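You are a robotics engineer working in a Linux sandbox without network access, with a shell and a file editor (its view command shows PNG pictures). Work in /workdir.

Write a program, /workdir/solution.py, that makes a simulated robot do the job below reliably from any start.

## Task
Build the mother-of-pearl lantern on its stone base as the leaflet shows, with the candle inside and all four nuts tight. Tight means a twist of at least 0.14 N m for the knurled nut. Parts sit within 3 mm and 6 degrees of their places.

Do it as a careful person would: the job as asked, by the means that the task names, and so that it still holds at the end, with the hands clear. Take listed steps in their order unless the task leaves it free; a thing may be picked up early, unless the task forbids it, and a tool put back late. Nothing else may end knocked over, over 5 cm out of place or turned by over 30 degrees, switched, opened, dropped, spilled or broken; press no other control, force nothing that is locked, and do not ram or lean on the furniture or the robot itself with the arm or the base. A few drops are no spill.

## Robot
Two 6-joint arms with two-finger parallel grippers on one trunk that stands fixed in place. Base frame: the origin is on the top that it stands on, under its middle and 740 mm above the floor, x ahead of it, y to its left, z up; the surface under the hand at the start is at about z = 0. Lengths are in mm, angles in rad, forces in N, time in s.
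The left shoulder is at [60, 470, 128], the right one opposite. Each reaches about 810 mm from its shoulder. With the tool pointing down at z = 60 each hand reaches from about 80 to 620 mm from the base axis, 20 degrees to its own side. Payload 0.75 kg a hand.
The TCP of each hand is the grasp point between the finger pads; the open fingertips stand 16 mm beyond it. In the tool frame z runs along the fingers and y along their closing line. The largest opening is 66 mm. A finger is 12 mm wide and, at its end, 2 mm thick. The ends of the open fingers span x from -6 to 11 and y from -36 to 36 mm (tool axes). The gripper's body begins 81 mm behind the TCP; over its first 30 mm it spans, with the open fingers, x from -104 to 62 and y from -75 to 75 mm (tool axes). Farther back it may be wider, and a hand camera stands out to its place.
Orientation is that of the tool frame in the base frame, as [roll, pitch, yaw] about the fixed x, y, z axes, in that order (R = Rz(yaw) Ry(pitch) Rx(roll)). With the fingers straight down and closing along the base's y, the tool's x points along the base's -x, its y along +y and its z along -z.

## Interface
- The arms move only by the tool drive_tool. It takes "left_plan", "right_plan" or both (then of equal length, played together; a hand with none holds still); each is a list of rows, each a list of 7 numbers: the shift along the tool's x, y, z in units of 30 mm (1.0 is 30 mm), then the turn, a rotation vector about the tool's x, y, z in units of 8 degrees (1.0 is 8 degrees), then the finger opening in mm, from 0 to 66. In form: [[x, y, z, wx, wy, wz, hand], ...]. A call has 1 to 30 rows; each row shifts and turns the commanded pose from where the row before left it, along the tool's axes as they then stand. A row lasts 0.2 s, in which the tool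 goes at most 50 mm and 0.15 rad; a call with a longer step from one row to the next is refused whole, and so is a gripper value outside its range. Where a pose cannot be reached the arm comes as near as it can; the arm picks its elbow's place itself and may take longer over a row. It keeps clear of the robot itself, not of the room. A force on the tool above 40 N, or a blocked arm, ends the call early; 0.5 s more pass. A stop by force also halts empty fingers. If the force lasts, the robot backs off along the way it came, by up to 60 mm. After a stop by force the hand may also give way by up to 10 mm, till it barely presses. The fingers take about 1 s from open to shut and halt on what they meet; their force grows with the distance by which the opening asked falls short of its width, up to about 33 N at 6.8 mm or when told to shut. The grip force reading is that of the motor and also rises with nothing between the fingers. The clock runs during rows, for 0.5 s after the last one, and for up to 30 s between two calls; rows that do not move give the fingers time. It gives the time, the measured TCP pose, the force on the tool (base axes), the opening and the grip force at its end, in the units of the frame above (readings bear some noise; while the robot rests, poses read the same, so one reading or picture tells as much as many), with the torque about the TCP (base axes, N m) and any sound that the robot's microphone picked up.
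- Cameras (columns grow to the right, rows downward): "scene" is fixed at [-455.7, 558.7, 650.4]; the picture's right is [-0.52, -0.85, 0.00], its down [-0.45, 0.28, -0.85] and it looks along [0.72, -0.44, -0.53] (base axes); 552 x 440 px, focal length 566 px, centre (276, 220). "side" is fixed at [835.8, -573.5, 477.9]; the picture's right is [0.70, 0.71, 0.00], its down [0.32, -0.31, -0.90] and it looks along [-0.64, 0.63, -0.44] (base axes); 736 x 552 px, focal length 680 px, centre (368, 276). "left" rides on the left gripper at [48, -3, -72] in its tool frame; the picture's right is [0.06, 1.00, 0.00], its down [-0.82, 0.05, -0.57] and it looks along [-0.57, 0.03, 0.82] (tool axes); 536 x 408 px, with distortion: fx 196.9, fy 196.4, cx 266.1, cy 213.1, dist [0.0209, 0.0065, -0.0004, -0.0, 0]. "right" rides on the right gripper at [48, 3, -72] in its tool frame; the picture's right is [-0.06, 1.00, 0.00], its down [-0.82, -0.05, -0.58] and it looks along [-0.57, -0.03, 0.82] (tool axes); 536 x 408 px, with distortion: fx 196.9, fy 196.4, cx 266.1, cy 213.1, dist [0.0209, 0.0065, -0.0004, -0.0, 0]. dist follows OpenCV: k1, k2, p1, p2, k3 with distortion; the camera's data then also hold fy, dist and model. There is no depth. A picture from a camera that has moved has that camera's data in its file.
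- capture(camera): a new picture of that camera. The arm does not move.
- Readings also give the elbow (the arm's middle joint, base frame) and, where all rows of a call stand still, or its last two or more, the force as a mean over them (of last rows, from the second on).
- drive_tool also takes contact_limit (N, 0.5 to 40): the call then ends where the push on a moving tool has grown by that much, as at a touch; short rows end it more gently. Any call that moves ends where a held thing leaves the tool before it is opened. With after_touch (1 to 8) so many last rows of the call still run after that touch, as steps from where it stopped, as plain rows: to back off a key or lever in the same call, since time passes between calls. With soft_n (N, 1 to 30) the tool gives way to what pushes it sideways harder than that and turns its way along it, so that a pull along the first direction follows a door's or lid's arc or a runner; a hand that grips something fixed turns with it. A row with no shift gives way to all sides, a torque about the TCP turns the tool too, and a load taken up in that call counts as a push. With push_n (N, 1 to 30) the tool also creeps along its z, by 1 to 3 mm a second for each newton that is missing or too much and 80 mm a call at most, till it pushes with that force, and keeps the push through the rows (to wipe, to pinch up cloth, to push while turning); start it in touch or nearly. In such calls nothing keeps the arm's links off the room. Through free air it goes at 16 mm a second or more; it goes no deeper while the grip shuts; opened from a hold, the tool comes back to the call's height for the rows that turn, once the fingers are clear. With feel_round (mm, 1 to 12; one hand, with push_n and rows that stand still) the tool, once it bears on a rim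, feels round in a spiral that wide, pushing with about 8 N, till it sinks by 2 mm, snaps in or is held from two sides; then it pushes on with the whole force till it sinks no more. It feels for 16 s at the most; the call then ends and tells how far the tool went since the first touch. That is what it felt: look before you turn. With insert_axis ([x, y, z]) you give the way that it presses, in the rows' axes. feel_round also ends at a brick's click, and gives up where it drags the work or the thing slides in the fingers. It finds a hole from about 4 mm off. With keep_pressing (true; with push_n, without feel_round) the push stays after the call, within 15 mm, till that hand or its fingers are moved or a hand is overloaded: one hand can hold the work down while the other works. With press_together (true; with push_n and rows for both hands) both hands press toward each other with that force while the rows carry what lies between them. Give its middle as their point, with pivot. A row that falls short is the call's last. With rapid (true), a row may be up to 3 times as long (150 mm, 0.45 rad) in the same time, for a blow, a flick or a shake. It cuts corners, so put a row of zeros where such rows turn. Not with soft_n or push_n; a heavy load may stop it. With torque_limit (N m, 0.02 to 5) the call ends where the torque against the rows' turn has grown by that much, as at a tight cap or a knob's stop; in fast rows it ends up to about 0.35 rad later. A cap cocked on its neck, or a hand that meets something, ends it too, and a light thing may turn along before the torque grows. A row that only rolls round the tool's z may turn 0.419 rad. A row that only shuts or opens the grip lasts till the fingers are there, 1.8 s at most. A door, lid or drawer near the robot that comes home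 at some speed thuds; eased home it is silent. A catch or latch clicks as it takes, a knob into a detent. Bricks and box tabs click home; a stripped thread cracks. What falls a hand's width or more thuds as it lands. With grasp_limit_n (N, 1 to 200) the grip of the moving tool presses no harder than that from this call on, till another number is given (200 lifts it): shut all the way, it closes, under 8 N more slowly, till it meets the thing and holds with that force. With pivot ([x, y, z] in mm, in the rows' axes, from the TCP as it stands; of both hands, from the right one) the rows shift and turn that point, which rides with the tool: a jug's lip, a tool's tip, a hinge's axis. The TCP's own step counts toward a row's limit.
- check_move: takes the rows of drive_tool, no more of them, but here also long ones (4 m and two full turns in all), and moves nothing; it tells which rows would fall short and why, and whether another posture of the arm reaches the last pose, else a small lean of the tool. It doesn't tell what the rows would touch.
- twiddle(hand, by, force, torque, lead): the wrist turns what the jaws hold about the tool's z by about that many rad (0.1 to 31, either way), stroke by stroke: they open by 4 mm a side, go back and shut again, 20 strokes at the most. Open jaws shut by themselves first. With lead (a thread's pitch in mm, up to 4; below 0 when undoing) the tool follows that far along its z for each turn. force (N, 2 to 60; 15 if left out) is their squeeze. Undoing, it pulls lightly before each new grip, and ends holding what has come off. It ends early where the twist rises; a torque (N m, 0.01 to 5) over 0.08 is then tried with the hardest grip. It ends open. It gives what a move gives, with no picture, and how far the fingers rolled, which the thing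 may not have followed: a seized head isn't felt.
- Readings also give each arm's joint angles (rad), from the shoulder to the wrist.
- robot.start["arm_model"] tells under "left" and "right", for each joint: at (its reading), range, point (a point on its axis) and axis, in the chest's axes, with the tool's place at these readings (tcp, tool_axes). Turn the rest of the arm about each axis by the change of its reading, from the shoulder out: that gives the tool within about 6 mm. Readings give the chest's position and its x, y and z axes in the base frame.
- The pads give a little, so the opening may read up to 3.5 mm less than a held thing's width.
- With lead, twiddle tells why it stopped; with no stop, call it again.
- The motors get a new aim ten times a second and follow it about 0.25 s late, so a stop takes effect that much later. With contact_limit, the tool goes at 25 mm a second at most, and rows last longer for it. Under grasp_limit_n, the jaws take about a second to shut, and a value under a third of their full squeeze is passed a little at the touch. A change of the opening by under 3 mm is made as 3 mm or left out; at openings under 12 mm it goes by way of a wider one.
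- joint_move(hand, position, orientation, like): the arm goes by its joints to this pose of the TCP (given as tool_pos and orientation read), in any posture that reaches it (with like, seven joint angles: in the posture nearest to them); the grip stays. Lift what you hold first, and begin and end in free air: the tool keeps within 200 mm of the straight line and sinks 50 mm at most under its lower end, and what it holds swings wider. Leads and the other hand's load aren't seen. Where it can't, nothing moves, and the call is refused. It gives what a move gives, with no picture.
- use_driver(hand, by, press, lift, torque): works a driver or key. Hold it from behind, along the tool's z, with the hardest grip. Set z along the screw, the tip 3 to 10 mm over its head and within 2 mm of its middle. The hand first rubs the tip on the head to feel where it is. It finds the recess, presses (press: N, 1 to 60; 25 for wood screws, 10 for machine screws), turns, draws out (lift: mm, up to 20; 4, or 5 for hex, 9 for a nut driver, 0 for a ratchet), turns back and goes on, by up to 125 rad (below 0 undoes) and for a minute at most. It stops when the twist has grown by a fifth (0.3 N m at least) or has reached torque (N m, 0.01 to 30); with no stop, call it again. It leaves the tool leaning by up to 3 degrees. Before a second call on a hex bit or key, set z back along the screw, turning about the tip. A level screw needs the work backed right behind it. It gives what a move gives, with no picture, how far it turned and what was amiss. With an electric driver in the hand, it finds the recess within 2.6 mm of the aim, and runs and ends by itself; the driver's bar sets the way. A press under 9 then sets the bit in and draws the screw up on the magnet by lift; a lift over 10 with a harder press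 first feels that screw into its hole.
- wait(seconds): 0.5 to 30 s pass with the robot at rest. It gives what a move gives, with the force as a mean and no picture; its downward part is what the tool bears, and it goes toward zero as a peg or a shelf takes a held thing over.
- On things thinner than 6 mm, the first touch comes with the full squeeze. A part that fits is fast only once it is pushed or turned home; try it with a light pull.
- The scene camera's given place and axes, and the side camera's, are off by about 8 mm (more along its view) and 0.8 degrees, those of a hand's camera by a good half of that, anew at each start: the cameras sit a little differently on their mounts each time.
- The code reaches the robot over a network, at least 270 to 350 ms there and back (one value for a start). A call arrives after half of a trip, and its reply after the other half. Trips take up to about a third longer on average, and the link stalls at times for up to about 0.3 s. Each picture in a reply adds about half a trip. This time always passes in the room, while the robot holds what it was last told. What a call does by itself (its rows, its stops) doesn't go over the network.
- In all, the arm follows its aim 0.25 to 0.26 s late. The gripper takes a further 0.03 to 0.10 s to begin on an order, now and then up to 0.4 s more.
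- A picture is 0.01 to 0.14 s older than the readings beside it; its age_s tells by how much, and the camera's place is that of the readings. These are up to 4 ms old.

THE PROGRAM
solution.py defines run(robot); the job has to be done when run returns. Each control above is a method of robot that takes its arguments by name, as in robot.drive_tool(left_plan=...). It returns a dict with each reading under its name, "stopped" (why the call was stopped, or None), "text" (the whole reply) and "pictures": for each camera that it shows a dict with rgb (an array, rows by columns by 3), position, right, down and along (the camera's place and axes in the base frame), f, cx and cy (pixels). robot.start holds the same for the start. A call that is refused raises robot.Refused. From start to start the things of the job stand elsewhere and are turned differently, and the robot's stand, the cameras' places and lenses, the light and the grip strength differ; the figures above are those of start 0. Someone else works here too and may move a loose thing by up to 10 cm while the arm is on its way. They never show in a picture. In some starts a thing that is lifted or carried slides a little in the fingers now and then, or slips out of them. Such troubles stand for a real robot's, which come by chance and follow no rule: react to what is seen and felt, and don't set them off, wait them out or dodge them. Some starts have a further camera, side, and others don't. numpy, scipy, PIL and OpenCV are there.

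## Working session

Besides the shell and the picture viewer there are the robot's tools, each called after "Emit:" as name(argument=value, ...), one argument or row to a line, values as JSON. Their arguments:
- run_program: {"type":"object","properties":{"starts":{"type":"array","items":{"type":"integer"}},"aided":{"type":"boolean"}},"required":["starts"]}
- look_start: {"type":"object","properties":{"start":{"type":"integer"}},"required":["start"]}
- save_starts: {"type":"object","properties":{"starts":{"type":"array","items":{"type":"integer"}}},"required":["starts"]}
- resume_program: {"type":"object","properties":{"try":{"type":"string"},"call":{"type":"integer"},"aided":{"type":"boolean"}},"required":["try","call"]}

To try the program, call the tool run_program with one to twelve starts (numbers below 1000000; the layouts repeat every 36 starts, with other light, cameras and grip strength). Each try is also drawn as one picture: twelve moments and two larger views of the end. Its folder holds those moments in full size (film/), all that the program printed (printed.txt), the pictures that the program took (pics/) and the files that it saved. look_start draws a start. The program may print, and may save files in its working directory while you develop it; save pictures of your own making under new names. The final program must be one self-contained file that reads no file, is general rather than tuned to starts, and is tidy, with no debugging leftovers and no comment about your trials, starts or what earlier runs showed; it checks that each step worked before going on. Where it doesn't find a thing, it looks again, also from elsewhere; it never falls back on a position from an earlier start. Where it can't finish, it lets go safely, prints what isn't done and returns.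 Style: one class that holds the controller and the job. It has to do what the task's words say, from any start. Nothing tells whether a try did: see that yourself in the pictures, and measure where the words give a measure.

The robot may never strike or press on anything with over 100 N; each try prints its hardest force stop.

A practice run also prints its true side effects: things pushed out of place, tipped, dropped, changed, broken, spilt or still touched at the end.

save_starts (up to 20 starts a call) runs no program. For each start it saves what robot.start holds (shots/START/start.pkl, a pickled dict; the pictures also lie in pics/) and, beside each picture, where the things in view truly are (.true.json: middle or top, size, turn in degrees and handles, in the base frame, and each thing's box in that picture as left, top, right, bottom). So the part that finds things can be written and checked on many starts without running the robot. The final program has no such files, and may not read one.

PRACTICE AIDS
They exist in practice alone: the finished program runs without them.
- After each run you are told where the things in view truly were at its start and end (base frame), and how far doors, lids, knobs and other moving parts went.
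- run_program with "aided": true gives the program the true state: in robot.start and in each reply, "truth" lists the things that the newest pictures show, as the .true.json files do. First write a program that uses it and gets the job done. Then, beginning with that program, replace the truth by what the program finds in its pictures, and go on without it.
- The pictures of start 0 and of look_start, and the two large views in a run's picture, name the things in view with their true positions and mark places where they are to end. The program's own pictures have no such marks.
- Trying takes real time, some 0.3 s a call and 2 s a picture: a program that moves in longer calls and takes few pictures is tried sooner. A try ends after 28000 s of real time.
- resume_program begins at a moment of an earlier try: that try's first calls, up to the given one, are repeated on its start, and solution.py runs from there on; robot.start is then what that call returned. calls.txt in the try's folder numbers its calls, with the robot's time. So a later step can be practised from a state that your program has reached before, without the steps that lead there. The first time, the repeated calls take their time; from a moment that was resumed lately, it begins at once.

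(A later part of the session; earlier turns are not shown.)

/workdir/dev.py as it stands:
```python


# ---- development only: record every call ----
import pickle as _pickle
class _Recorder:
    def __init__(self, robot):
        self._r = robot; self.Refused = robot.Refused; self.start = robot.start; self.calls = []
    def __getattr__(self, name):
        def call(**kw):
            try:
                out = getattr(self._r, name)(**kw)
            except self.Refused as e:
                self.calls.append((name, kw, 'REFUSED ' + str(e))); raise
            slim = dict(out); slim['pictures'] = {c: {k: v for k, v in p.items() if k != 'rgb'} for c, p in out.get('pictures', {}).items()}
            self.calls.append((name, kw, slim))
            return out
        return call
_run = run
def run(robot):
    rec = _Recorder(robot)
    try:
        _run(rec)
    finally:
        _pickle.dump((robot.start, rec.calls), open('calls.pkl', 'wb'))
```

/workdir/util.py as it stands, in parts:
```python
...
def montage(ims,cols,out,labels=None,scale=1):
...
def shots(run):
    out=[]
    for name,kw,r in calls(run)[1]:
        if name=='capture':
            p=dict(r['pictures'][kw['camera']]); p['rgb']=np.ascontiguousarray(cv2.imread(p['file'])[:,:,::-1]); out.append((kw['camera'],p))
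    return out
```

```bash
cd /workdir; ls; cat mk.py; wc -l src/*; cat src/a_geometry.py
```

```text
boot.py
boot2.py
boot3.py
carve.py
core.py
dev.py
exp.py
geo0.py
kin0.py
kin1.py
lab.py
lib0.py
mk.py
pics
runs
shots
show.py
solution.py
src
start0
tmp
util.py
vis0.py
"""mk.py [dev|final] [extra file]: joins src/*.py into solution.py"""
import sys,glob,re
mode=sys.argv[1] if len(sys.argv)>1 else 'dev'
src=''.join(open(f).read() for f in sorted(glob.glob('/workdir/src/[a-z]_*.py')))
if mode=='final':
    src=''.join(l for l in src.splitlines(True) if not l.rstrip().endswith('# DEV'))
    open('/workdir/solution.py','w').write(src)
else:
    open('/workdir/core.py','w').write(src)
    if mode=='dev':
        extra=''.join(open(f).read() for f in sys.argv[2:])
        open('/workdir/solution.py','w').write(src+open('/workdir/dev.py').read()+extra)
  109 src/a_geometry.py
  165 src/b_shapes.py
  141 src/c_pictures.py
  181 src/d_filter.py
   98 src/e_seeing.py
  694 total
"""Builds the mother-of-pearl lantern with two soft arms and their hand cameras.

One Kalman filter holds the errors of both arms and the poses of all things.
It is fed by matching the edges of simple solid models in the hand pictures.
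Grasps are planned against the same models, and a part that one arm cannot
take all the way is set down for the other. Units are mm, rad, N and s.
"""
import itertools
from types import SimpleNamespace as Record

import cv2
import numpy as np
from numpy.linalg import inv, norm
from scipy.spatial import ConvexHull
from scipy.spatial.transform import Rotation

DEG = np.pi / 180


# ---------------------------------------------------------------- poses

def shift(x=0.0, y=0.0, z=0.0):
    pose = np.eye(4)
    pose[:3, 3] = x, y, z
    return pose


def spin(axis, angle):
    """A turn about the axis x (0), y (1) or z (2)."""
    i, j = (axis + 1) % 3, (axis + 2) % 3
    pose = np.eye(4)
    pose[i, i] = pose[j, j] = np.cos(angle)
    pose[j, i], pose[i, j] = np.sin(angle), -np.sin(angle)
    return pose


def motion(step):
    """The pose for a shift and a rotation vector."""
    pose = shift(*step[:3])
    pose[:3, :3] = cv2.Rodrigues(np.array(step[3:], float))[0]
    return pose


def step_of(pose):
    return np.r_[pose[:3, 3], Rotation.from_matrix(pose[:3, :3]).as_rotvec()]


def carry(pose, points):
    return np.asarray(points, float) @ pose[:3, :3].T + pose[:3, 3]


def adjoint(pose):
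    """Takes a small motion in the pose's own axes to the outer axes."""
    turn = pose[:3, :3]
    return np.block([[turn, np.cross(pose[:3, 3], turn.T).T], [np.zeros((3, 3)), turn]])


def wrap(angle):
    return (angle + np.pi) % (2 * np.pi) - np.pi


# ---------------------------------------------------------------- arms

SHOULDERS = {"left": np.array([60.0, 470.0, 128.0]), "right": np.array([60.0, -470.0, 128.0])}
UPPER_ARM, ELBOW_BEND = np.hypot(60, 300), np.arctan2(60, 300)
FOREARM, HAND = 300.0, 199.8
JOINT_AXES = (2, 1, 1, 2, 1, 2)
LINKS = (shift(), shift(60, 0, 300), shift(z=FOREARM), shift(), shift(), shift(z=HAND))
JOINT_LOW = np.array([-2.9, -1.5, 0.42, -2.0, 0.35, -2.95])
JOINT_HIGH = np.array([2.9, 1.15, 2.85, 2.0, 2.12, 2.95])
FRICTION_LAG = np.array([3.3, 21.0, 9.5, 4.0, 4.0, 3.6]) * 1e-3


def chain(side, joints):
    """The frames of the six joints and, last, of the tool."""
    frames, pose = [], shift(*SHOULDERS[side])
    for axis, angle, link in zip(JOINT_AXES, joints, LINKS):
        frames.append(pose)
        pose = pose @ spin(axis, angle) @ link
    return frames + [pose]


def joints_for(side, tool):
    """Joint angles for a tool pose; out of reach, the elbow comes out straight."""
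    wrist = tool[:3, 3] - HAND * tool[:3, 2] - SHOULDERS[side]
    bend = np.arccos(np.clip((wrist @ wrist - UPPER_ARM ** 2 - FOREARM ** 2) / (2 * UPPER_ARM * FOREARM), -1, 1))
    waist = np.arctan2(wrist[1], wrist[0])
    shoulder = (np.arctan2(norm(wrist[:2]), wrist[2]) - ELBOW_BEND
                - np.arctan2(FOREARM * np.sin(bend), UPPER_ARM + FOREARM * np.cos(bend)))
    rest = (spin(2, waist) @ spin(1, shoulder + bend + ELBOW_BEND))[:3, :3].T @ tool[:3, :3]
    return np.array([waist, shoulder, bend + ELBOW_BEND, np.arctan2(rest[1, 2], rest[0, 2]),
                     np.arccos(np.clip(rest[2, 2], -1, 1)), np.arctan2(rest[2, 1], -rest[2, 0])])


def joint_twists(frames):
    axes = np.array([frame[:3, axis] for frame, axis in zip(frames, JOINT_AXES)])
    return np.hstack([np.cross([frame[:3, 3] for frame in frames[:6]], axes), axes]).T


def gravity_load(frames):
    """The arm's own weight about each joint, in kg m."""
    elbow, wrist, tool = frames[2][:3, 3], frames[4][:3, 3], frames[6]
    masses = np.array([1.0, 0.6, 0.3, 0.7])
    centres = np.array([elbow, (elbow + wrist) / 2, wrist, tool[:3, 3] - 110 * tool[:3, 2]])
    twists = joint_twists(frames)
    rise = twists[2][:, None] + np.outer(twists[3], centres[:, 1]) - np.outer(twists[4], centres[:, 0])
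    beyond = np.arange(4) >= np.array([0, 0, 1, 2, 3, 3])[:, None]
    return -(rise * beyond) @ masses / 1000
```

```bash
cd /workdir; cat src/b_shapes.py src/c_pictures.py
```

```text
# ---------------------------------------------------------------- shapes

# Each material's range of warmth (log of red over blue), redness (the share of
# it that lies between red and green) and light (log, against the table).
ANY, DARK, EBONY, WOOD, PINE, BRASS, WAX, SHELL, INLAY, PAPER = range(10)
COLOURS = {
    DARK: ((-0.30, 0.20), (-9.0, 9.0), (-4.0, -0.45)),
    EBONY: ((0.08, 1.00), (0.30, 1.20), (-4.0, -0.55)),
    WOOD: ((0.58, 2.20), (0.41, 0.72), (-1.4, 0.40)),
    PINE: ((0.22, 0.80), (0.15, 0.42), (-1.0, 0.70)),
    BRASS: ((0.62, 4.00), (0.10, 0.39), (-1.4, 0.70)),
    WAX: ((0.42, 1.60), (-0.10, 0.14), (-0.7, 0.80)),
    SHELL: ((-0.15, 0.24), (-9.0, 9.0), (-0.7, 0.80)),
    INLAY: ((0.30, 2.20), (0.40, 0.80), (-2.2, 0.40)),
    PAPER: ((-0.05, 0.25), (-9.0, 9.0), (-0.9, 0.50)),
}


def rectangle(length, width, x=0.0, y=0.0):
    return np.array([[-1, -1], [1, -1], [1, 1], [-1, 1]]) * [length / 2, width / 2] + [x, y]


def circle(radius, x=0.0, y=0.0, count=24):
    angles = np.arange(count) * 2 * np.pi / count
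    return radius * np.c_[np.cos(angles), np.sin(angles)] + [x, y]


def level(outline, z):
    return np.c_[outline, np.full(len(outline), z)]


def lines(starts, ends):
    return [("edges", pair) for pair in np.stack([starts, ends], 1).astype(float)]


def loop(outline, z):
    return lines(level(outline, z), np.roll(level(outline, z), -1, 0))


def ring(radius, z, x=0.0, y=0.0):
    count = 24 if radius > 8 else 10
    return loop(circle(radius / np.cos(np.pi / count), x, y, count), z)


def solid(corners, material):
    corners = np.array(corners, float)
    planes = ConvexHull(corners).equations
    planes = planes[np.unique(planes.round(4) + 0.0, axis=0, return_index=True)[1]]
    touching = abs(corners @ planes[:, :3].T + planes[:, 3]) < 1e-3
    rims = [np.linspace(corners[i], corners[j], int(norm(corners[i] - corners[j]) / 5) + 2)
            for i, j in itertools.combinations(range(len(corners)), 2) if (touching[i] & touching[j]).sum() > 1]
    centre = corners.mean(0)
    return [("solids", Record(corners=corners, planes=planes, material=material, centre=centre,
                              radius=norm(corners - centre, axis=1).max(),
                              rim=np.unique(np.vstack(rims).round(2), axis=0)))]


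def prism(outline, bottom, top, material):
    return solid(np.vstack([level(outline, bottom), level(outline, top)]), material)


def block(outline, bottom, top, material):
    """A prism with all its edges."""
    return (prism(outline, bottom, top, material) + loop(outline, bottom) + loop(outline, top)
            + lines(level(outline, bottom), level(outline, top)))


def lathe(profile, material, x=0.0, y=0.0):
    """A convex turned part, from (radius, height) pairs."""
    count = 12 if max(profile)[0] > 5 else 6
    return (solid(np.vstack([level(circle(r, x, y, count), z) for r, z in profile]), material)
            + [("cones", (x, y, *low, *high)) for low, high in zip(profile, profile[1:])])


def shape(pieces):
    parts = {key: [value for kind, value in pieces if kind == key] for key in ("edges", "cones", "solids")}
    corners = np.vstack([piece.corners for piece in parts["solids"]])
    centre = (corners.min(0) + corners.max(0)) / 2
    return Record(edges=np.reshape(parts["edges"], (-1, 2, 3)), cones=parts["cones"], solids=parts["solids"],
                  corners=corners, centre=centre, radius=norm(corners - centre, axis=1).max(),
                  rim=np.vstack([piece.rim for piece in parts["solids"]]))


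def outline_from(form, eye):
    """The edges of a shape, with the silhouettes of its round parts as seen from eye."""
    edges = [form.edges]
    for x, y, r0, z0, r1, z1 in form.cones:
        ratio = (r0 + (r1 - r0) * (eye[2] - z0) / (z1 - z0)) / (np.hypot(eye[0] - x, eye[1] - y) + 1e-6)
        if abs(ratio) < 1:
            for angle in np.arctan2(eye[1] - y, eye[0] - x) + np.arccos(ratio) * np.array([-1, 1]):
                c, s = np.cos(angle), np.sin(angle)
                edges.append([[[x + r0 * c, y + r0 * s, z0], [x + r1 * c, y + r1 * s, z1]]])
    return np.concatenate(edges)


DECK, ROD_TIP, RODS = 35.8, 153.5, rectangle(88, 88)


def base_shape():
    pieces = prism(rectangle(146, 146), 0, 24, DARK) + block(rectangle(124, 124), 24, DECK, WOOD) + ring(23.75, DECK)
    for x, y in RODS:
        pieces += (loop(rectangle(23.3, 23.3, x, y), DECK) + ring(2, ROD_TIP, x, y)
                   + lathe([(2.9, DECK), (2.9, ROD_TIP - 2), (2, ROD_TIP)], BRASS, x, y))
    return shape(pieces)


def post_shape():
    side = level([[11, -11], [11, -3.5], [7, -3.5], [7, 3.5], [11, 3.5]], 0)
    grooved = np.vstack([carry(spin(2, k * np.pi / 2), side)[:, :2] for k in range(4)])
    square = rectangle(22, 22)
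    return shape(prism(square, 0, 104, EBONY) + loop(grooved, 104) + ring(3.6, 104)
                 + [edge for k, edge in enumerate(loop(grooved, 0)) if k % 5 in (0, 4)]
                 + lines(level(square, 0), level(square, 104)))


def frame_shape():
    pieces = block(rectangle(120, 120), 0, 10, WOOD) + ring(25.7, 10)
    return shape(pieces + [edge for x, y in RODS for edge in ring(3.55, 10, x, y)])


def finger_shape(sign):
    outer, inner = [(7.6, 3.2, 16), (17.8, 23.3, -33)], [(-1.1, -0.3, 16), (-20.7, 5.25, -35)]
    blade = outer + inner + [(-1.5, 3.2, 16), (-13, 23.3, -33), (7.6, -0.3, 16), (19, 5.25, -35)]
    knuckle = [(x, y, z) for y, z, xs in ((5.3, -35, (-21, 22)), (23, -33, (-16, 18)), (28, -43, (-22, 24)),
                                          (28, -57, (-24, 26)), (7, -57, (-27, 30)), (6.5, -45, (-27, 30))) for x in xs]
    outer, inner, blade, knuckle = (np.array(points) * [1, sign, 1] for points in (outer, inner, blade, knuckle))
    return shape(solid(blade, DARK) + solid(knuckle, DARK) + prism(rectangle(44, 22, 0, 18 * sign), -77, -57, DARK)
                 + lines([outer[0], inner[0]], [outer.mean(0), inner[1]]))


SHAPES = {
    "base": base_shape(),
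    "post rack": shape(block(rectangle(50, 220), 0, 12, PINE)),
    "panel rack": shape(block(rectangle(92, 190), 0, 18, PINE)),
    "pane rack": shape(block(rectangle(92, 190), 0, 18, PINE)),
    "post": post_shape(),
    "panel": shape(block(rectangle(72, 4), 0, 40, INLAY)),
    "pane": shape(block(rectangle(72, 4), 0, 58, SHELL)),
    "frame": frame_shape(),
    "cup": shape(lathe([(23, 0), (23, 20)], BRASS) + ring(23, 0) + ring(23, 20) + ring(19.1, 20)),
    "candle": shape(lathe([(18, 0), (18, 40)], WAX) + ring(18, 0) + ring(18, 40)),
    "cowl": shape(lathe([(24, 0), (24, 10)], WOOD) + lathe([(36, 10), (36, 12), (9, 32)], WOOD) + ring(36, 11)
                  + lathe([(7, 34), (7, 51)], EBONY) + ring(7, 51)),
    "nut": shape(lathe([(7.5, 0), (7.5, 8)], BRASS) + lathe([(11, 8), (11, 17)], BRASS)
                 + ring(7.5, 0) + ring(11, 8) + ring(11, 17)),
}
FINGERS = {sign: finger_shape(sign) for sign in (-1, 1)}
PALM = shape(prism(rectangle(62, 150), -130, -76, DARK) + prism(rectangle(20, 20, 52), -110, -69, DARK)
             + prism(rectangle(70, 42, -69), -135, -88, DARK) + lathe([(35, -230), (35, -130)], DARK))

# What each rack holds: the kind of part, the pitch and the height of the part's foot.
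RACKS = {"post rack": ("post", 54, 12), "panel rack": ("panel", 46, 5), "pane rack": ("pane", 46, 5)}

# How a thing is searched for: its telling material and the turn (degrees) after which it looks the same.
LOOKS = {"base": (WOOD, 90), "post rack": (PINE, 180), "panel rack": (PINE, 180), "pane rack": (PINE, 180),
         "frame": (WOOD, 90), "cowl": (WOOD, 0), "cup": (BRASS, 0), "candle": (WAX, 0), "nut": (BRASS, 0),
         "post": (EBONY, 90), "panel": (INLAY, 180), "pane": (SHELL, 180)}
RESTS = {kind: [shift()] for kind in SHAPES} | {"frame": [shift(z=14)]}


def rack_slots(kind):
    _, pitch, foot = RACKS[kind]
    return [shift(0, pitch * (k - 1.5), foot) for k in range(4)]


# ---------------------------------------------------------------- pictures

def camera_pose(picture):
    pose = shift(*picture["position"])
    u, _, v = np.linalg.svd(np.column_stack([picture["right"], picture["down"], picture["along"]]))
    pose[:3, :3] = u @ v
    return pose


def develop(picture):
    """Straightens a picture and rates each pixel's likeness to each material."""
    lens = np.array([[picture["f"], 0, picture["cx"]], [0, picture.get("fy", picture["f"]), picture["cy"]], [0, 0, 1]])
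    height, width = picture["rgb"].shape[:2]
    u, v = cv2.initUndistortRectifyMap(lens, np.array(picture.get("dist", [0] * 5), float), None, lens,
                                       (width, height), cv2.CV_32FC1)
    rgb = cv2.remap(np.asarray(picture["rgb"], np.float32), u, v, cv2.INTER_CUBIC, borderMode=cv2.BORDER_REPLICATE)
    red, green, blue = cv2.split(np.log(np.maximum(cv2.GaussianBlur(rgb, (0, 0), 0.7), 0) + 8))
    tones = np.stack([red - blue, red - green, green])
    grey = (abs(tones[0] - 0.05) < 0.15) & (abs(tones[1]) < 0.1) & (green > 4.7)
    table = np.median(tones[:, grey], 1) if grey.sum() > 2000 else (0.05, 0.0, 5.3)
    warmth, red_part, light = (tone - float(middle) for tone, middle in zip(tones, table))
    tones = warmth, red_part / np.maximum(warmth, 0.1), light
    likeness = np.zeros((len(COLOURS) + 1, height, width), np.float32)
    for material, ranges in COLOURS.items():
        inside = [np.minimum(tone - low, high - tone) / soft for tone, (low, high), soft in zip(tones, ranges, (0.16, 0.08, 0.3))]
        likeness[material] = np.clip(np.minimum.reduce(inside) + 0.5, 0, 1)
    return Record(rgb=rgb, likeness=likeness, valid=(u > 1) & (u < width - 2) & (v > 3) & (v < height - 2),
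                  focal=lens.diagonal()[:2], centre=lens[:2, 2], size=np.array([width, height]))


def project(view, points):
    return view.centre + view.focal * points[..., :2] / np.maximum(points[..., 2:], 1e-3)


def pixel(view, places):
    """Row and column indices of picture places, kept within the picture."""
    index = np.clip(np.rint(places), 0, view.size - 1).astype(int)
    return index[..., 1], index[..., 0]


def cast(view, places, scene):
    """Depth and material of what (shape, pose in the camera) pairs show at picture places."""
    rays = np.c_[(places - view.centre) / view.focal, np.ones(len(places))]
    units = rays / norm(rays, axis=1, keepdims=True)
    depth, material = np.full(len(rays), np.inf), np.full(len(rays), ANY)
    for form, pose in scene:
        eye = -pose[:3, 3] @ pose[:3, :3]
        for piece in form.solids:
            towards = pose[:3, :3] @ (piece.centre - eye)
            clear = towards @ towards - piece.radius ** 2
            near = np.flatnonzero(units @ towards > (np.sqrt(clear) if clear > 0 else -np.inf))
            if len(near):
                slope = piece.planes[:, :3] @ (rays[near] @ pose[:3, :3]).T
                slope[abs(slope) < 1e-9] = 1e-9
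                cross = -(piece.planes[:, :3] @ eye + piece.planes[:, 3])[:, None] / slope
                enter, leave = np.where(slope < 0, cross, -1e9).max(0), np.where(slope > 0, cross, 1e9).min(0)
                hit = (enter > 0) & (enter < leave) & (enter < depth[near])
                depth[near[hit]], material[near[hit]] = enter[hit], piece.material
    return depth, material


def paint(view, scene, canvas, origin=(0, 0), scale=1.0):
    """Draws the materials of (shape, pose in the camera) pairs, later ones on top."""
    for form, pose in scene:
        for piece in form.solids:
            corners = carry(pose, piece.corners)
            if corners[:, 2].min() < 5:
                corners = carry(pose, piece.rim)
                corners = corners[corners[:, 2] > 5]
            if len(corners) > 2:
                hull = cv2.convexHull(np.rint((project(view, corners) - origin) * scale * 16).astype(np.int32))
                cv2.fillConvexPoly(canvas, hull, int(piece.material), cv2.LINE_8, 4)
    return canvas


def edge_samples(view, form, pose):
    """Points along a shape's edges, some 5 pixels apart, with their normals in the picture."""
    edges = carry(pose, outline_from(form, inv(pose)[:3, 3]))
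    span = edges[:, 1] - edges[:, 0]
    counts = np.clip(norm(span, axis=1) * view.focal[0] / np.maximum(edges[:, :, 2].mean(1), 30) / 5, 1, 40).astype(int)
    which = np.repeat(np.arange(len(edges)), counts)
    share = (np.arange(len(which)) - np.repeat(np.cumsum(counts) - counts, counts) + 0.5) / counts[which]
    points = edges[which, 0] + share[:, None] * span[which]
    places = project(view, points)
    along = (project(view, points + 0.01 * span[which] / counts[which, None]) - places) * 100
    length = norm(along, axis=1) + 1e-9
    keep = ((points[:, 2] > 15) & (length > 0.5) & (places > 2).all(1) & (places < view.size - 3).all(1)
            & view.valid[pixel(view, places)])
    normals = np.c_[-along[:, 1], along[:, 0]] / length[:, None]
    return points[keep], places[keep], normals[keep], np.minimum(length[keep] / 5, 1)


def edge_candidates(view, places, normals, sides, reach):
    """Offsets and merits of the likeliest edges across each sample, given the materials on its two sides."""
    steps = np.arange(-reach - 3, reach + 3.1, 0.5)
    across = places[:, None] + steps[:, None] * normals[:, None]
    profile = 0
    for aside in (-1.3, 0, 1.3):
        where = (across + aside * normals[:, None, ::-1] * [1, -1]).astype(np.float32)
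        profile = profile + cv2.remap(view.rgb, where, None, cv2.INTER_CUBIC, borderMode=cv2.BORDER_REPLICATE) / 3
    slope = norm(cv2.filter2D(profile, -1, np.array([[-0.1, -0.35, -0.5, 0, 0.5, 0.35, 0.1]]) * 2 / 3), axis=2)
    index = pixel(view, across)
    before, after = (view.likeness[(side[:, None], *index)] for side in sides)
    fit_before = np.where(sides[0][:, None] == ANY, 1 - after, before)[:, :-8]
    fit_after = np.where(sides[1][:, None] == ANY, 1 - before, after)[:, 8:]
    left, middle, right = slope[:, 3:-5], slope[:, 4:-4], slope[:, 5:-3]
    merit = ((middle > left) & (middle >= right)) * view.valid[index][:, 4:-4] * middle ** 2 / (middle ** 2 + 12 ** 2)
    merit = merit * (0.3 + 0.7 * fit_before) * (0.3 + 0.7 * fit_after)
    offsets = steps[4:-4] + 0.25 * np.clip((left - right) / (left - 2 * middle + right - 1e-6), -1, 1)
    best = np.argsort(-merit, axis=1)[:, :3 + int(reach) // 5]
    return np.take_along_axis(offsets, best, 1), np.take_along_axis(merit, best, 1)


def settle_edges(edges, guess, blurs):
    """Moves an estimate (in units of its own spread) to where the edges agree; gives it with its worth."""
    for blur in blurs:
        miss = edges.offsets - (edges.gain @ guess)[:, None]
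        votes = edges.merits * np.exp(-0.5 * (miss / blur) ** 2)
        total = votes.sum(1) + 0.12
        weight = edges.weights / total / max(blur, 0.8) ** 2
        certainty = np.eye(len(guess)) + edges.gain.T @ (edges.gain * (weight * votes.sum(1))[:, None])
        guess = guess + np.linalg.solve(certainty, edges.gain.T @ (weight * (votes * miss).sum(1)) - guess)
    return Record(guess=guess, certainty=certainty, support=votes.max(1),
                  worth=edges.weights @ np.log(total) - 0.5 * guess @ guess)


def match_edges(edges, spread, rng):
    """The best agreement of the edges within the estimate's spread (in pixels)."""
    starts = np.zeros((1, edges.gain.shape[1]))
    blur = float(np.clip(spread / 3, 1.2, 3.5))
    if spread > 1.2:
        _, sizes, ways = np.linalg.svd(edges.gain, full_matrices=False)
        ways = ways[:max(1, (sizes / np.sqrt(len(edges.gain)) > blur / 3).sum())]
        trials = rng.normal(0, 1.3, (600, len(ways))) @ ways
        some = slice(None, None, len(edges.gain) // 150 + 1)
        miss = edges.offsets[some] - (trials @ edges.gain[some].T)[:, :, None]
        worth = np.log((edges.merits[some] * np.exp(-0.5 * (miss / blur) ** 2)).max(2) + 0.12) @ edges.weights[some]
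        starts = np.vstack([starts, trials[np.argsort(0.3 * (trials ** 2).sum(1) - worth)[:5]]])
    return max((settle_edges(edges, start, np.geomspace(blur, 0.7, 9)) for start in starts), key=lambda fit: fit.worth)
```

```bash
cd /workdir; cat src/d_filter.py src/e_seeing.py
```

```text
# ---------------------------------------------------------------- the robot and its job

MOUNT, OFFSET, FLEX, WANDER = slice(0, 6), slice(6, 12), slice(12, 18), slice(18, 24)
ARM_SPREAD = np.r_[[5.0] * 3, [0.6 * DEG] * 3, np.array([0.6, 1.0, 1.5, 2.5, 2.5, 2.5]) * DEG,
                   np.array([0, 2.0, 3.5, 12.0, 12.0, 0]) * DEG, np.array([0.6, 0.8, 1.0, 1.5, 1.5, 1.5]) * 1e-3]


class LanternBuilder:
    """Controls both arms and builds the lantern."""

    def __init__(self, robot):
        self.robot = robot
        self.reading = robot.start
        self.rng = np.random.default_rng(0)
        self.covariance = np.zeros((0, 0))
        self.bodies = []
        self.arms = {side: self.new_arm(side) for side in SHOULDERS}

    # ---- what is known about the arms and the things

    def new_states(self, spread):
        first = len(self.covariance)
        self.covariance = np.pad(self.covariance, (0, len(spread)))
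        states = np.arange(first, first + len(spread))
        self.covariance[states, states] = np.square(spread)
        return states

    def new_arm(self, side):
        tool = self.read_tool(side)
        joints = joints_for(side, tool)
        return Record(kind="arm", side=side, states=self.new_states(ARM_SPREAD), errors=np.zeros(len(ARM_SPREAD)),
                      joints=joints, looked_from=joints, opening=66.0, aim=None, grip=66.0,
                      mount=inv(tool) @ camera_pose(self.robot.start["pictures"][side]))

    def new_body(self, kind):
        body = Record(kind=kind, form=SHAPES[kind], states=self.new_states(np.zeros(6)), parent=None, local=None)
        self.bodies.append(body)
        return body

    def read_tool(self, side):
        tool = shift(*self.reading[side + "_tool_pos"])
        tool[:3, :3] = Rotation.from_euler("xyz", self.reading[side + "_orientation"]).as_matrix()
        return tool

    @staticmethod
    def joint_errors(arm, joints):
        return arm.errors[OFFSET] + arm.errors[WANDER] + arm.errors[FLEX] * gravity_load(chain(arm.side, joints))

    def hand_pose(self, arm, joints):
        return chain(arm.side, joints + self.joint_errors(arm, joints))[6]

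    def pose(self, thing):
        """The true pose of a hand or a body, as far as it is known."""
        if thing is None:
            return np.eye(4)
        if thing.kind == "arm":
            return self.hand_pose(thing, thing.joints)
        return self.pose(thing.parent) @ thing.local

    def camera(self, arm):
        return self.pose(arm) @ arm.mount @ motion(arm.errors[MOUNT])

    def sensitivity(self, thing):
        """How a hand or a body moves with each of the filter's states."""
        rows = np.zeros((6, len(self.covariance)))
        if thing is not None and thing.kind == "arm":
            frames = chain(thing.side, thing.joints)
            rows[:, thing.states[OFFSET]] = rows[:, thing.states[WANDER]] = twists = joint_twists(frames)
            rows[:, thing.states[FLEX]] = twists * gravity_load(frames)
        elif thing is not None:
            rows += self.sensitivity(thing.parent)
            rows[:, thing.states] = adjoint(self.pose(thing))
        return rows

    def locate(self, body, parent, pose, spread, axes=None):
        """Starts a body's estimate afresh; the spread (mm and degrees) is along the axes of a given pose."""
        body.parent, body.local = parent, inv(self.pose(parent)) @ pose
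        self.covariance[body.states, :] = self.covariance[:, body.states] = 0
        self.loosen(body, spread, axes)

    def loosen(self, body, spread, axes=None):
        pose = self.pose(body)
        axes = shift(*carry(pose, body.form.centre)) if axes is None else axes
        root = adjoint(inv(pose) @ axes) * np.multiply(spread, [1, 1, 1, DEG, DEG, DEG])
        self.covariance[np.ix_(body.states, body.states)] += root @ root.T

    def known(self):
        return [body for body in self.bodies if body.local is not None]

    def belief(self):
        return (self.covariance.copy(), [arm.errors for arm in self.arms.values()],
                [(body.parent, body.local) for body in self.bodies])

    def believe(self, belief, correction=None):
        """Goes back to an earlier belief, with a correction of all states."""
        self.covariance = belief[0].copy()
        correction = np.zeros(len(self.covariance)) if correction is None else correction
        for arm, errors in zip(self.arms.values(), belief[1]):
            arm.errors = errors + correction[arm.states]
        for body, (parent, local) in zip(self.bodies, belief[2]):
            body.parent, body.local = parent, None if local is None else local @ motion(correction[body.states])

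    def age(self, arm):
        """Forgets the arm's passing errors as it moves on."""
        keep = 0.95 * np.exp(-norm(arm.joints - arm.looked_from) / 0.6)
        states = arm.states[WANDER]
        arm.errors = np.r_[arm.errors[:WANDER.start], keep * arm.errors[WANDER]]
        self.covariance[states, :] *= keep
        self.covariance[:, states] *= keep
        self.covariance[states, states] += (1 - keep ** 2) * ARM_SPREAD[WANDER] ** 2
        arm.looked_from = arm.joints

    # ---- seeing

    @staticmethod
    def fingers(arm, opening=None):
        """The fingers, as bodies that ride on the hand."""
        half = (arm.opening if opening is None else opening) / 2
        return [Record(kind="finger", form=form, parent=arm, local=shift(y=sign * half)) for sign, form in FINGERS.items()]

    def scene(self, view, bodies):
        to_camera = inv(self.camera(view.arm))
        return [(body.form, to_camera @ self.pose(body)) for body in bodies]

    def measure(self, view, bodies, roots):
        """The bodies' visible edges, their candidates in the picture and how they move with the estimate."""
        samples = [edge_samples(view, form, pose) for form, pose in self.scene(view, bodies)]
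        owner = np.repeat(np.arange(len(bodies)), [len(sample[0]) for sample in samples])
        points, places, normals, weights = (np.concatenate(column) for column in zip(*samples))
        depth, material = cast(view, np.vstack([places, places - 2 * normals, places + 2 * normals]),
                               self.scene(view, self.known() + self.fingers(view.arm)))
        depth, sides = depth.reshape(3, -1), material.reshape(3, -1)[1:]
        seen = (depth[0] > points[:, 2] - 1) & (depth[1:].min(0) > points[:, 2] - 25)
        if weights[seen].sum() < 3:
            return None
        owner, points, places, normals, weights = (a[seen] for a in (owner, points, places, normals, weights))
        pull = normals * view.focal / points[:, 2:]
        pull = np.c_[pull, -(pull * points[:, :2]).sum(1) / points[:, 2]]
        gain = np.einsum("ni,nik->nk", np.c_[pull, np.cross(points, pull)], roots[owner])
        spread = float(np.percentile(norm(gain, axis=1), 90))
        return Record(owner=owner, places=places, normals=normals, sides=sides[:, seen], weights=weights, gain=gain, spread=spread)

    def fit(self, view, bodies, least=0.25):
        """Corrects the estimate by the bodies' edges, if enough of them are found.

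        Gives the share of the expected edges that was found, or None where too few are in view.
        """
        arm, before = view.arm, self.belief()
        camera = self.camera(arm)
        own = self.sensitivity(arm)
        own[:, arm.states[MOUNT]] = adjoint(camera)
        relative = np.vstack([adjoint(inv(camera)) @ (self.sensitivity(arm if body.kind == "finger" else body) - own)
                              for body in bodies])
        sizes, ways = np.linalg.eigh(relative @ self.covariance @ relative.T)
        sizes, ways = np.sqrt(sizes[sizes > 1e-9]), ways[:, sizes > 1e-9]
        roots, spill = (ways * sizes).reshape(len(bodies), 6, -1), self.covariance @ relative.T @ ways / sizes
        guess = np.zeros(len(sizes))
        for attempt in range(4):
            edges = self.measure(view, bodies, roots)
            if edges is None:
                self.believe(before)
                return None
            reach = min(int(3 * edges.spread) + 3, 36) if attempt == 0 else 4
            edges.offsets, edges.merits = edge_candidates(view, edges.places, edges.normals, edges.sides, reach)
            edges.offsets += (edges.gain @ guess)[:, None]
            match = (settle_edges(edges, guess, np.geomspace(1.5, 0.7, 6)) if attempt
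                     else match_edges(edges, edges.spread, self.rng))
            moved, guess = abs(edges.gain @ (match.guess - guess)).max(), match.guess
            self.believe(before, spill @ guess)
            if moved < 1.2:
                break
        share = edges.weights @ match.support / edges.weights.sum()
        self.trace(view, bodies, edges, match, share)  # DEV
        if share < least:
            self.believe(before)
        else:
            self.covariance -= spill @ (np.eye(len(guess)) - inv(match.certainty)) @ spill.T
            self.covariance = (self.covariance + self.covariance.T) / 2
        return share

    def group(self, body):
        """A body with all that stands in it."""
        return [body] + [child for child in self.known() if child.parent is body]

    def unexplained(self, view):
        """At half size, how much each pixel that shows nothing known speaks for each material."""
        size = tuple(view.size // 2)
        taken = paint(view, self.scene(view, self.known() + self.fingers(view.arm)), np.zeros(size[::-1], np.uint8), 0.5, 0.5)
        free = (cv2.dilate(taken, np.ones((3, 3))) == 0) & view.valid[::2, ::2]
        evidence = np.array([1.6 * cv2.resize(layer, size, interpolation=cv2.INTER_AREA) - 0.6 for layer in view.likeness])
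        evidence[ANY] = 0
        return evidence * free

    def sightings(self, view, kind):
        """The poses on the table in which a kind of thing best explains what is left of a picture."""
        form, (material, period) = SHAPES[kind], LOOKS[kind]
        evidence, to_camera = self.unexplained(view), inv(self.camera(view.arm))
        margin = 60
        evidence = np.pad(evidence, ((0, 0), (margin, margin), (margin, margin)))
        members = [(form, shift())]
        if kind in RACKS:
            members += [(SHAPES[RACKS[kind][0]], slot) for slot in rack_slots(kind)]
        corners = np.vstack([carry(slot, member.corners) for member, slot in members])

        def rate(rest, x, y, yaw):
            pose = to_camera @ shift(x, y) @ spin(2, yaw) @ rest
            places = project(view, carry(pose, corners)) / 2 + margin
            (left, top), (right, bottom) = places.min(0).astype(int) - 3, places.max(0).astype(int) + 5
            if min(left, top) < 0 or bottom > evidence.shape[1] or right > evidence.shape[2]:
                return -1.0
            drawn = paint(view, [(member, pose @ slot) for member, slot in members],
                          np.zeros((bottom - top, right - left), np.uint8), (np.array([left, top]) - margin) * 2 + 0.5, 0.5)
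            window = evidence[:, top:bottom, left:right]
            around = (cv2.dilate(drawn, np.ones((5, 5))) > 0) & (drawn == 0)
            inside = np.take_along_axis(window, drawn[None], 0).sum() / max(np.count_nonzero(drawn), 1)
            return inside - 0.7 * np.maximum(window[material][around], 0).mean()

        def climb(rest, place):
            worth, stride = rate(rest, *place), np.array([grid / 2, grid / 2, 7 * DEG])
            for _ in range(24):
                tries = [place + sign * step for step in np.diag(stride)[:3 if turns(rest) else 2] for sign in (-1, 1)]
                rates = [rate(rest, *other) for other in tries]
                if max(rates) > worth:
                    worth, place = max(rates), tries[int(np.argmax(rates))]
                elif stride[0] < 2:
                    break
                else:
                    stride = stride / 2
            return worth, shift(*place[:2]) @ spin(2, place[2]) @ rest

        def turns(rest):
            return period if abs(rest[2, 2]) > 0.99 else 360

        grid = float(np.clip(form.radius / 3, 7, 24))
        spots = np.mgrid[-20:700:grid, -720:720:grid].reshape(2, -1).T
        smooth = cv2.blur(np.maximum(evidence[material], 0), (int(grid / 2) | 1,) * 2)[margin:-margin, margin:-margin]
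        found = []
        for rest in RESTS[kind]:
            centres = carry(to_camera, level(spots, carry(rest, form.centre)[2] * (0.5 if kind == "base" else 1)))
            places = project(view, centres)
            rows, columns = pixel(view, places)
            hints = smooth[rows // 2, columns // 2] * ((centres[:, 2] > 60) & (norm(centres, axis=1) < 650)
                                                       & (places > 0).all(1) & (places < view.size).all(1))
            seeds = [(x, y, yaw) for x, y in spots[hints > 0.3] for yaw in np.arange(0, turns(rest) + 1, 22.5)[:-1] * DEG
                     ] if turns(rest) else [(x, y, 0.0) for x, y in spots[hints > 0.3]]
            seeds = np.reshape(seeds, (-1, 3))
            rates = np.array([rate(rest, *seed) for seed in seeds])
            for _ in range(6):
                if len(seeds) and rates.max() > 0.05:
                    seed = seeds[rates.argmax()]
                    found.append(climb(rest, seed))
                    rates[norm(seeds[:, :2] - seed[:2], axis=1) < 1.5 * grid] = -1
        return sorted(found, key=lambda sighting: -sighting[0])

    def stand(self, body, pose, spread, turn):
        """Notes a thing as standing on the table; a rack is taken to be full."""
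        is_round = LOOKS[body.kind][1] == 0 and abs(pose[2, 2]) > 0.99
        self.locate(body, None, pose, [spread, spread, 0, 0, 0, 0 if is_round else turn])
        if body.kind in RACKS:
            for part, slot in zip(self.all(RACKS[body.kind][0]), rack_slots(body.kind)):
                self.locate(part, body, pose @ slot, [0.5, 0.5, 0, 0.3, 0.3, 0.5])

    def all(self, kind):
        return [body for body in self.bodies if body.kind == kind]

    def discover(self, view, body):
        """Tries to find a thing anywhere in a picture."""
        before = self.belief()
        for worth, pose in self.sightings(view, body.kind)[:3]:
            if worth > 0.42:
                self.stand(body, pose, 6, 4)
                share = self.fit(view, self.group(body), 0.3) or 0
                self.note("discover", body.kind, pose[:3, 3].round(), "worth %.2f share %.2f" % (worth, share))  # DEV
                if share >= 0.3:
                    return True
                self.believe(before)
        return False
```

```bash
cd /workdir; cat lab.py util.py dev.py tmp/t2.py
```

```text
import os; os.environ['OPENBLAS_NUM_THREADS']='1'
from core import *
import core,time,pickle,glob,json
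from util import *
np.set_printoptions(suppress=True,linewidth=190,precision=2)
class Lab(LanternBuilder):
    verbose=False
    def __init__(s,start):
        super().__init__(Record(start=start)); s.marks={}
    def trace(s,view,bodies,edges,match,share):
        if not hasattr(view,'marks'): view.marks={}
        view.marks[tuple(id(b) if b.kind!='finger' else 0 for b in bodies)]=(edges,match,share)
        if s.verbose: print('   fit',[b.kind for b in bodies][:2],'n %.0f spread %.1f share %.2f'%(edges.weights.sum(),edges.spread,share))
    def view(s,side,pic,opening=66):
        arm=s.arms[side]; v=develop(pic); v.arm=arm
        arm.joints=joints_for(side,camera_pose(pic)@inv(arm.mount)); arm.opening=opening; s.age(arm); return v
def overlay(view,scale=2):
    im=cv2.resize(np.clip(view.rgb[:,:,::-1],0,255).astype(np.uint8),None,fx=scale,fy=scale,interpolation=cv2.INTER_CUBIC)
    for edges,match,share in getattr(view,'marks',{}).values():
        for (u,v),g in zip(edges.places,match.support):
            col=(0,255,0) if g>0.3 else (0,200,255) if g>0.1 else (0,0,255)
            if share<0.25: col=(255,0,255)
            cv2.circle(im,(int(((u+.5)*scale-.5)*16),int(((v+.5)*scale-.5)*16)),18,col,-1,cv2.LINE_AA,4)
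    return im
def start_of(n): return pickle.load(open(f'/workdir/shots/{n}/start.pkl','rb'))
Lab.note=lambda s,*a: print('     ',*a) if s.verbose else None
def truth(n):
    T={}
    for f in glob.glob(f'/workdir/shots/{n%36}/pics/*.true.json'):
        for t in json.load(open(f))['things']: T[(t['name'],*t['centre'])]=t
    return list(T.values())
import pickle, cv2, numpy as np
def load(run): return pickle.load(open(f'/workdir/runs/{run}/log.pkl','rb'))
def pics(run): return [e for e in load(run) if e['kind']=='pic']
def bgr(e): return np.ascontiguousarray(e['pic']['rgb'][:,:,::-1])
def montage(ims,cols,out,labels=None,scale=1):
    ims=[i.copy() for i in ims]
    if scale!=1: ims=[cv2.resize(i,None,fx=scale,fy=scale,interpolation=cv2.INTER_CUBIC if scale>1 else cv2.INTER_AREA) for i in ims]
    H=max(i.shape[0] for i in ims); W=max(i.shape[1] for i in ims)
    ims=[cv2.copyMakeBorder(i,0,H-i.shape[0],0,W-i.shape[1],cv2.BORDER_CONSTANT) for i in ims]
    if labels is not None:
        for i,l in zip(ims,labels): cv2.putText(i,str(l),(4,16),0,0.55,(0,255,255),1,cv2.LINE_AA)
    while len(ims)%cols: ims.append(np.zeros_like(ims[0]))
    cv2.imwrite(out,np.vstack([np.hstack(ims[r:r+cols]) for r in range(0,len(ims),cols)]))
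import glob,os
def calls(run):
    start,cs=pickle.load(open(f'/workdir/runs/{run}/calls.pkl','rb'))
    fs=sorted((int(os.path.basename(f).split('_')[0]),f) for f in glob.glob(f'/workdir/runs/{run}/pics/*.png'))
    fs=[f for n,f in fs if n>0]
    for i,(name,kw,out) in enumerate(cs):
        if isinstance(out,dict):
            for c,p in out['pictures'].items(): p['file']=fs.pop(0) if fs else None
    return start,cs
def shots(run):
    out=[]
    for name,kw,r in calls(run)[1]:
        if name=='capture':
            p=dict(r['pictures'][kw['camera']]); p['rgb']=np.ascontiguousarray(cv2.imread(p['file'])[:,:,::-1]); out.append((kw['camera'],p))
    return out


# ---- development only: record every call ----
import pickle as _pickle
class _Recorder:
    def __init__(self, robot):
        self._r = robot; self.Refused = robot.Refused; self.start = robot.start; self.calls = []
    def __getattr__(self, name):
        def call(**kw):
            try:
                out = getattr(self._r, name)(**kw)
            except self.Refused as e:
                self.calls.append((name, kw, 'REFUSED ' + str(e))); raise
            slim = dict(out); slim['pictures'] = {c: {k: v for k, v in p.items() if k != 'rgb'} for c, p in out.get('pictures', {}).items()}
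            self.calls.append((name, kw, slim))
            return out
        return call
_run = run
def run(robot):
    rec = _Recorder(robot)
    try:
        _run(rec)
    finally:
        _pickle.dump((robot.start, rec.calls), open('calls.pkl', 'wb'))
import sys; sys.path.insert(0,'/workdir')
from lab import *
def go(run,verbose=False):
    start,_=calls(run); L=Lab(start); L.verbose=False
    for k in ['base','post rack','panel rack','pane rack','frame','cowl','cup','candle']+['nut','post','panel','pane']*4: L.new_body(k)
    V=[]
    for i,(c,p) in enumerate(shots(run)):
        v=L.view(c,p); L.fit(v,L.fingers(v.arm))
        for b in L.known():
            if b.parent is None: L.fit(v,L.group(b))
        for b in L.bodies:
            if b.local is None and b.kind not in('post','panel','pane'):
                t=time.time(); S=L.sightings(v,b.kind) if verbose else []
                if S and S[0][0]>.25: print(i,b.kind,[(round(float(w),2),p[:2,3].round().tolist()) for w,p in S[:3]],'%.2fs'%(time.time()-t))
                ok=L.discover(v,b)
                if ok and verbose: print('   found')
        v.T=L.camera(v.arm); v.scene=L.scene(v,L.known()+L.fingers(v.arm)); V.append(v)
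    return L,V
if __name__=='__main__':
    L,V=go(sys.argv[1],True)
    for b in L.known():
        if b.parent is None: print(b.kind,L.pose(b)[:3,3],np.degrees(step_of(L.pose(b))[5]).round(1))
    montage([overlay(V[i],1) for i in (0,1,2,3,4,6,9,10,11,12,13,15)],4,'tmp/a.jpg',scale=.85)
```

```bash
cd /workdir; ls runs; python -c "
from util import *
S=shots('009_start7')
montage([np.ascontiguousarray(p['rgb'][:,:,::-1]) for c,p in [S[i] for i in (0,1,3,4,6,9,10,12,13)]],3,'tmp/a.jpg',labels=(0,1,3,4,6,9,10,12,13))
"; ls -la tmp/a.jpg
```

```text
003_start0
004_start0
005_start0
006_start0
007_start0
008_start0
009_start1
009_start10
009_start12
009_start15
009_start18
009_start2
009_start23
009_start29
009_start3
009_start5
009_start7
009_start9
-rw-r--r-- 1 agent agent 612654 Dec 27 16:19 tmp/a.jpg
```

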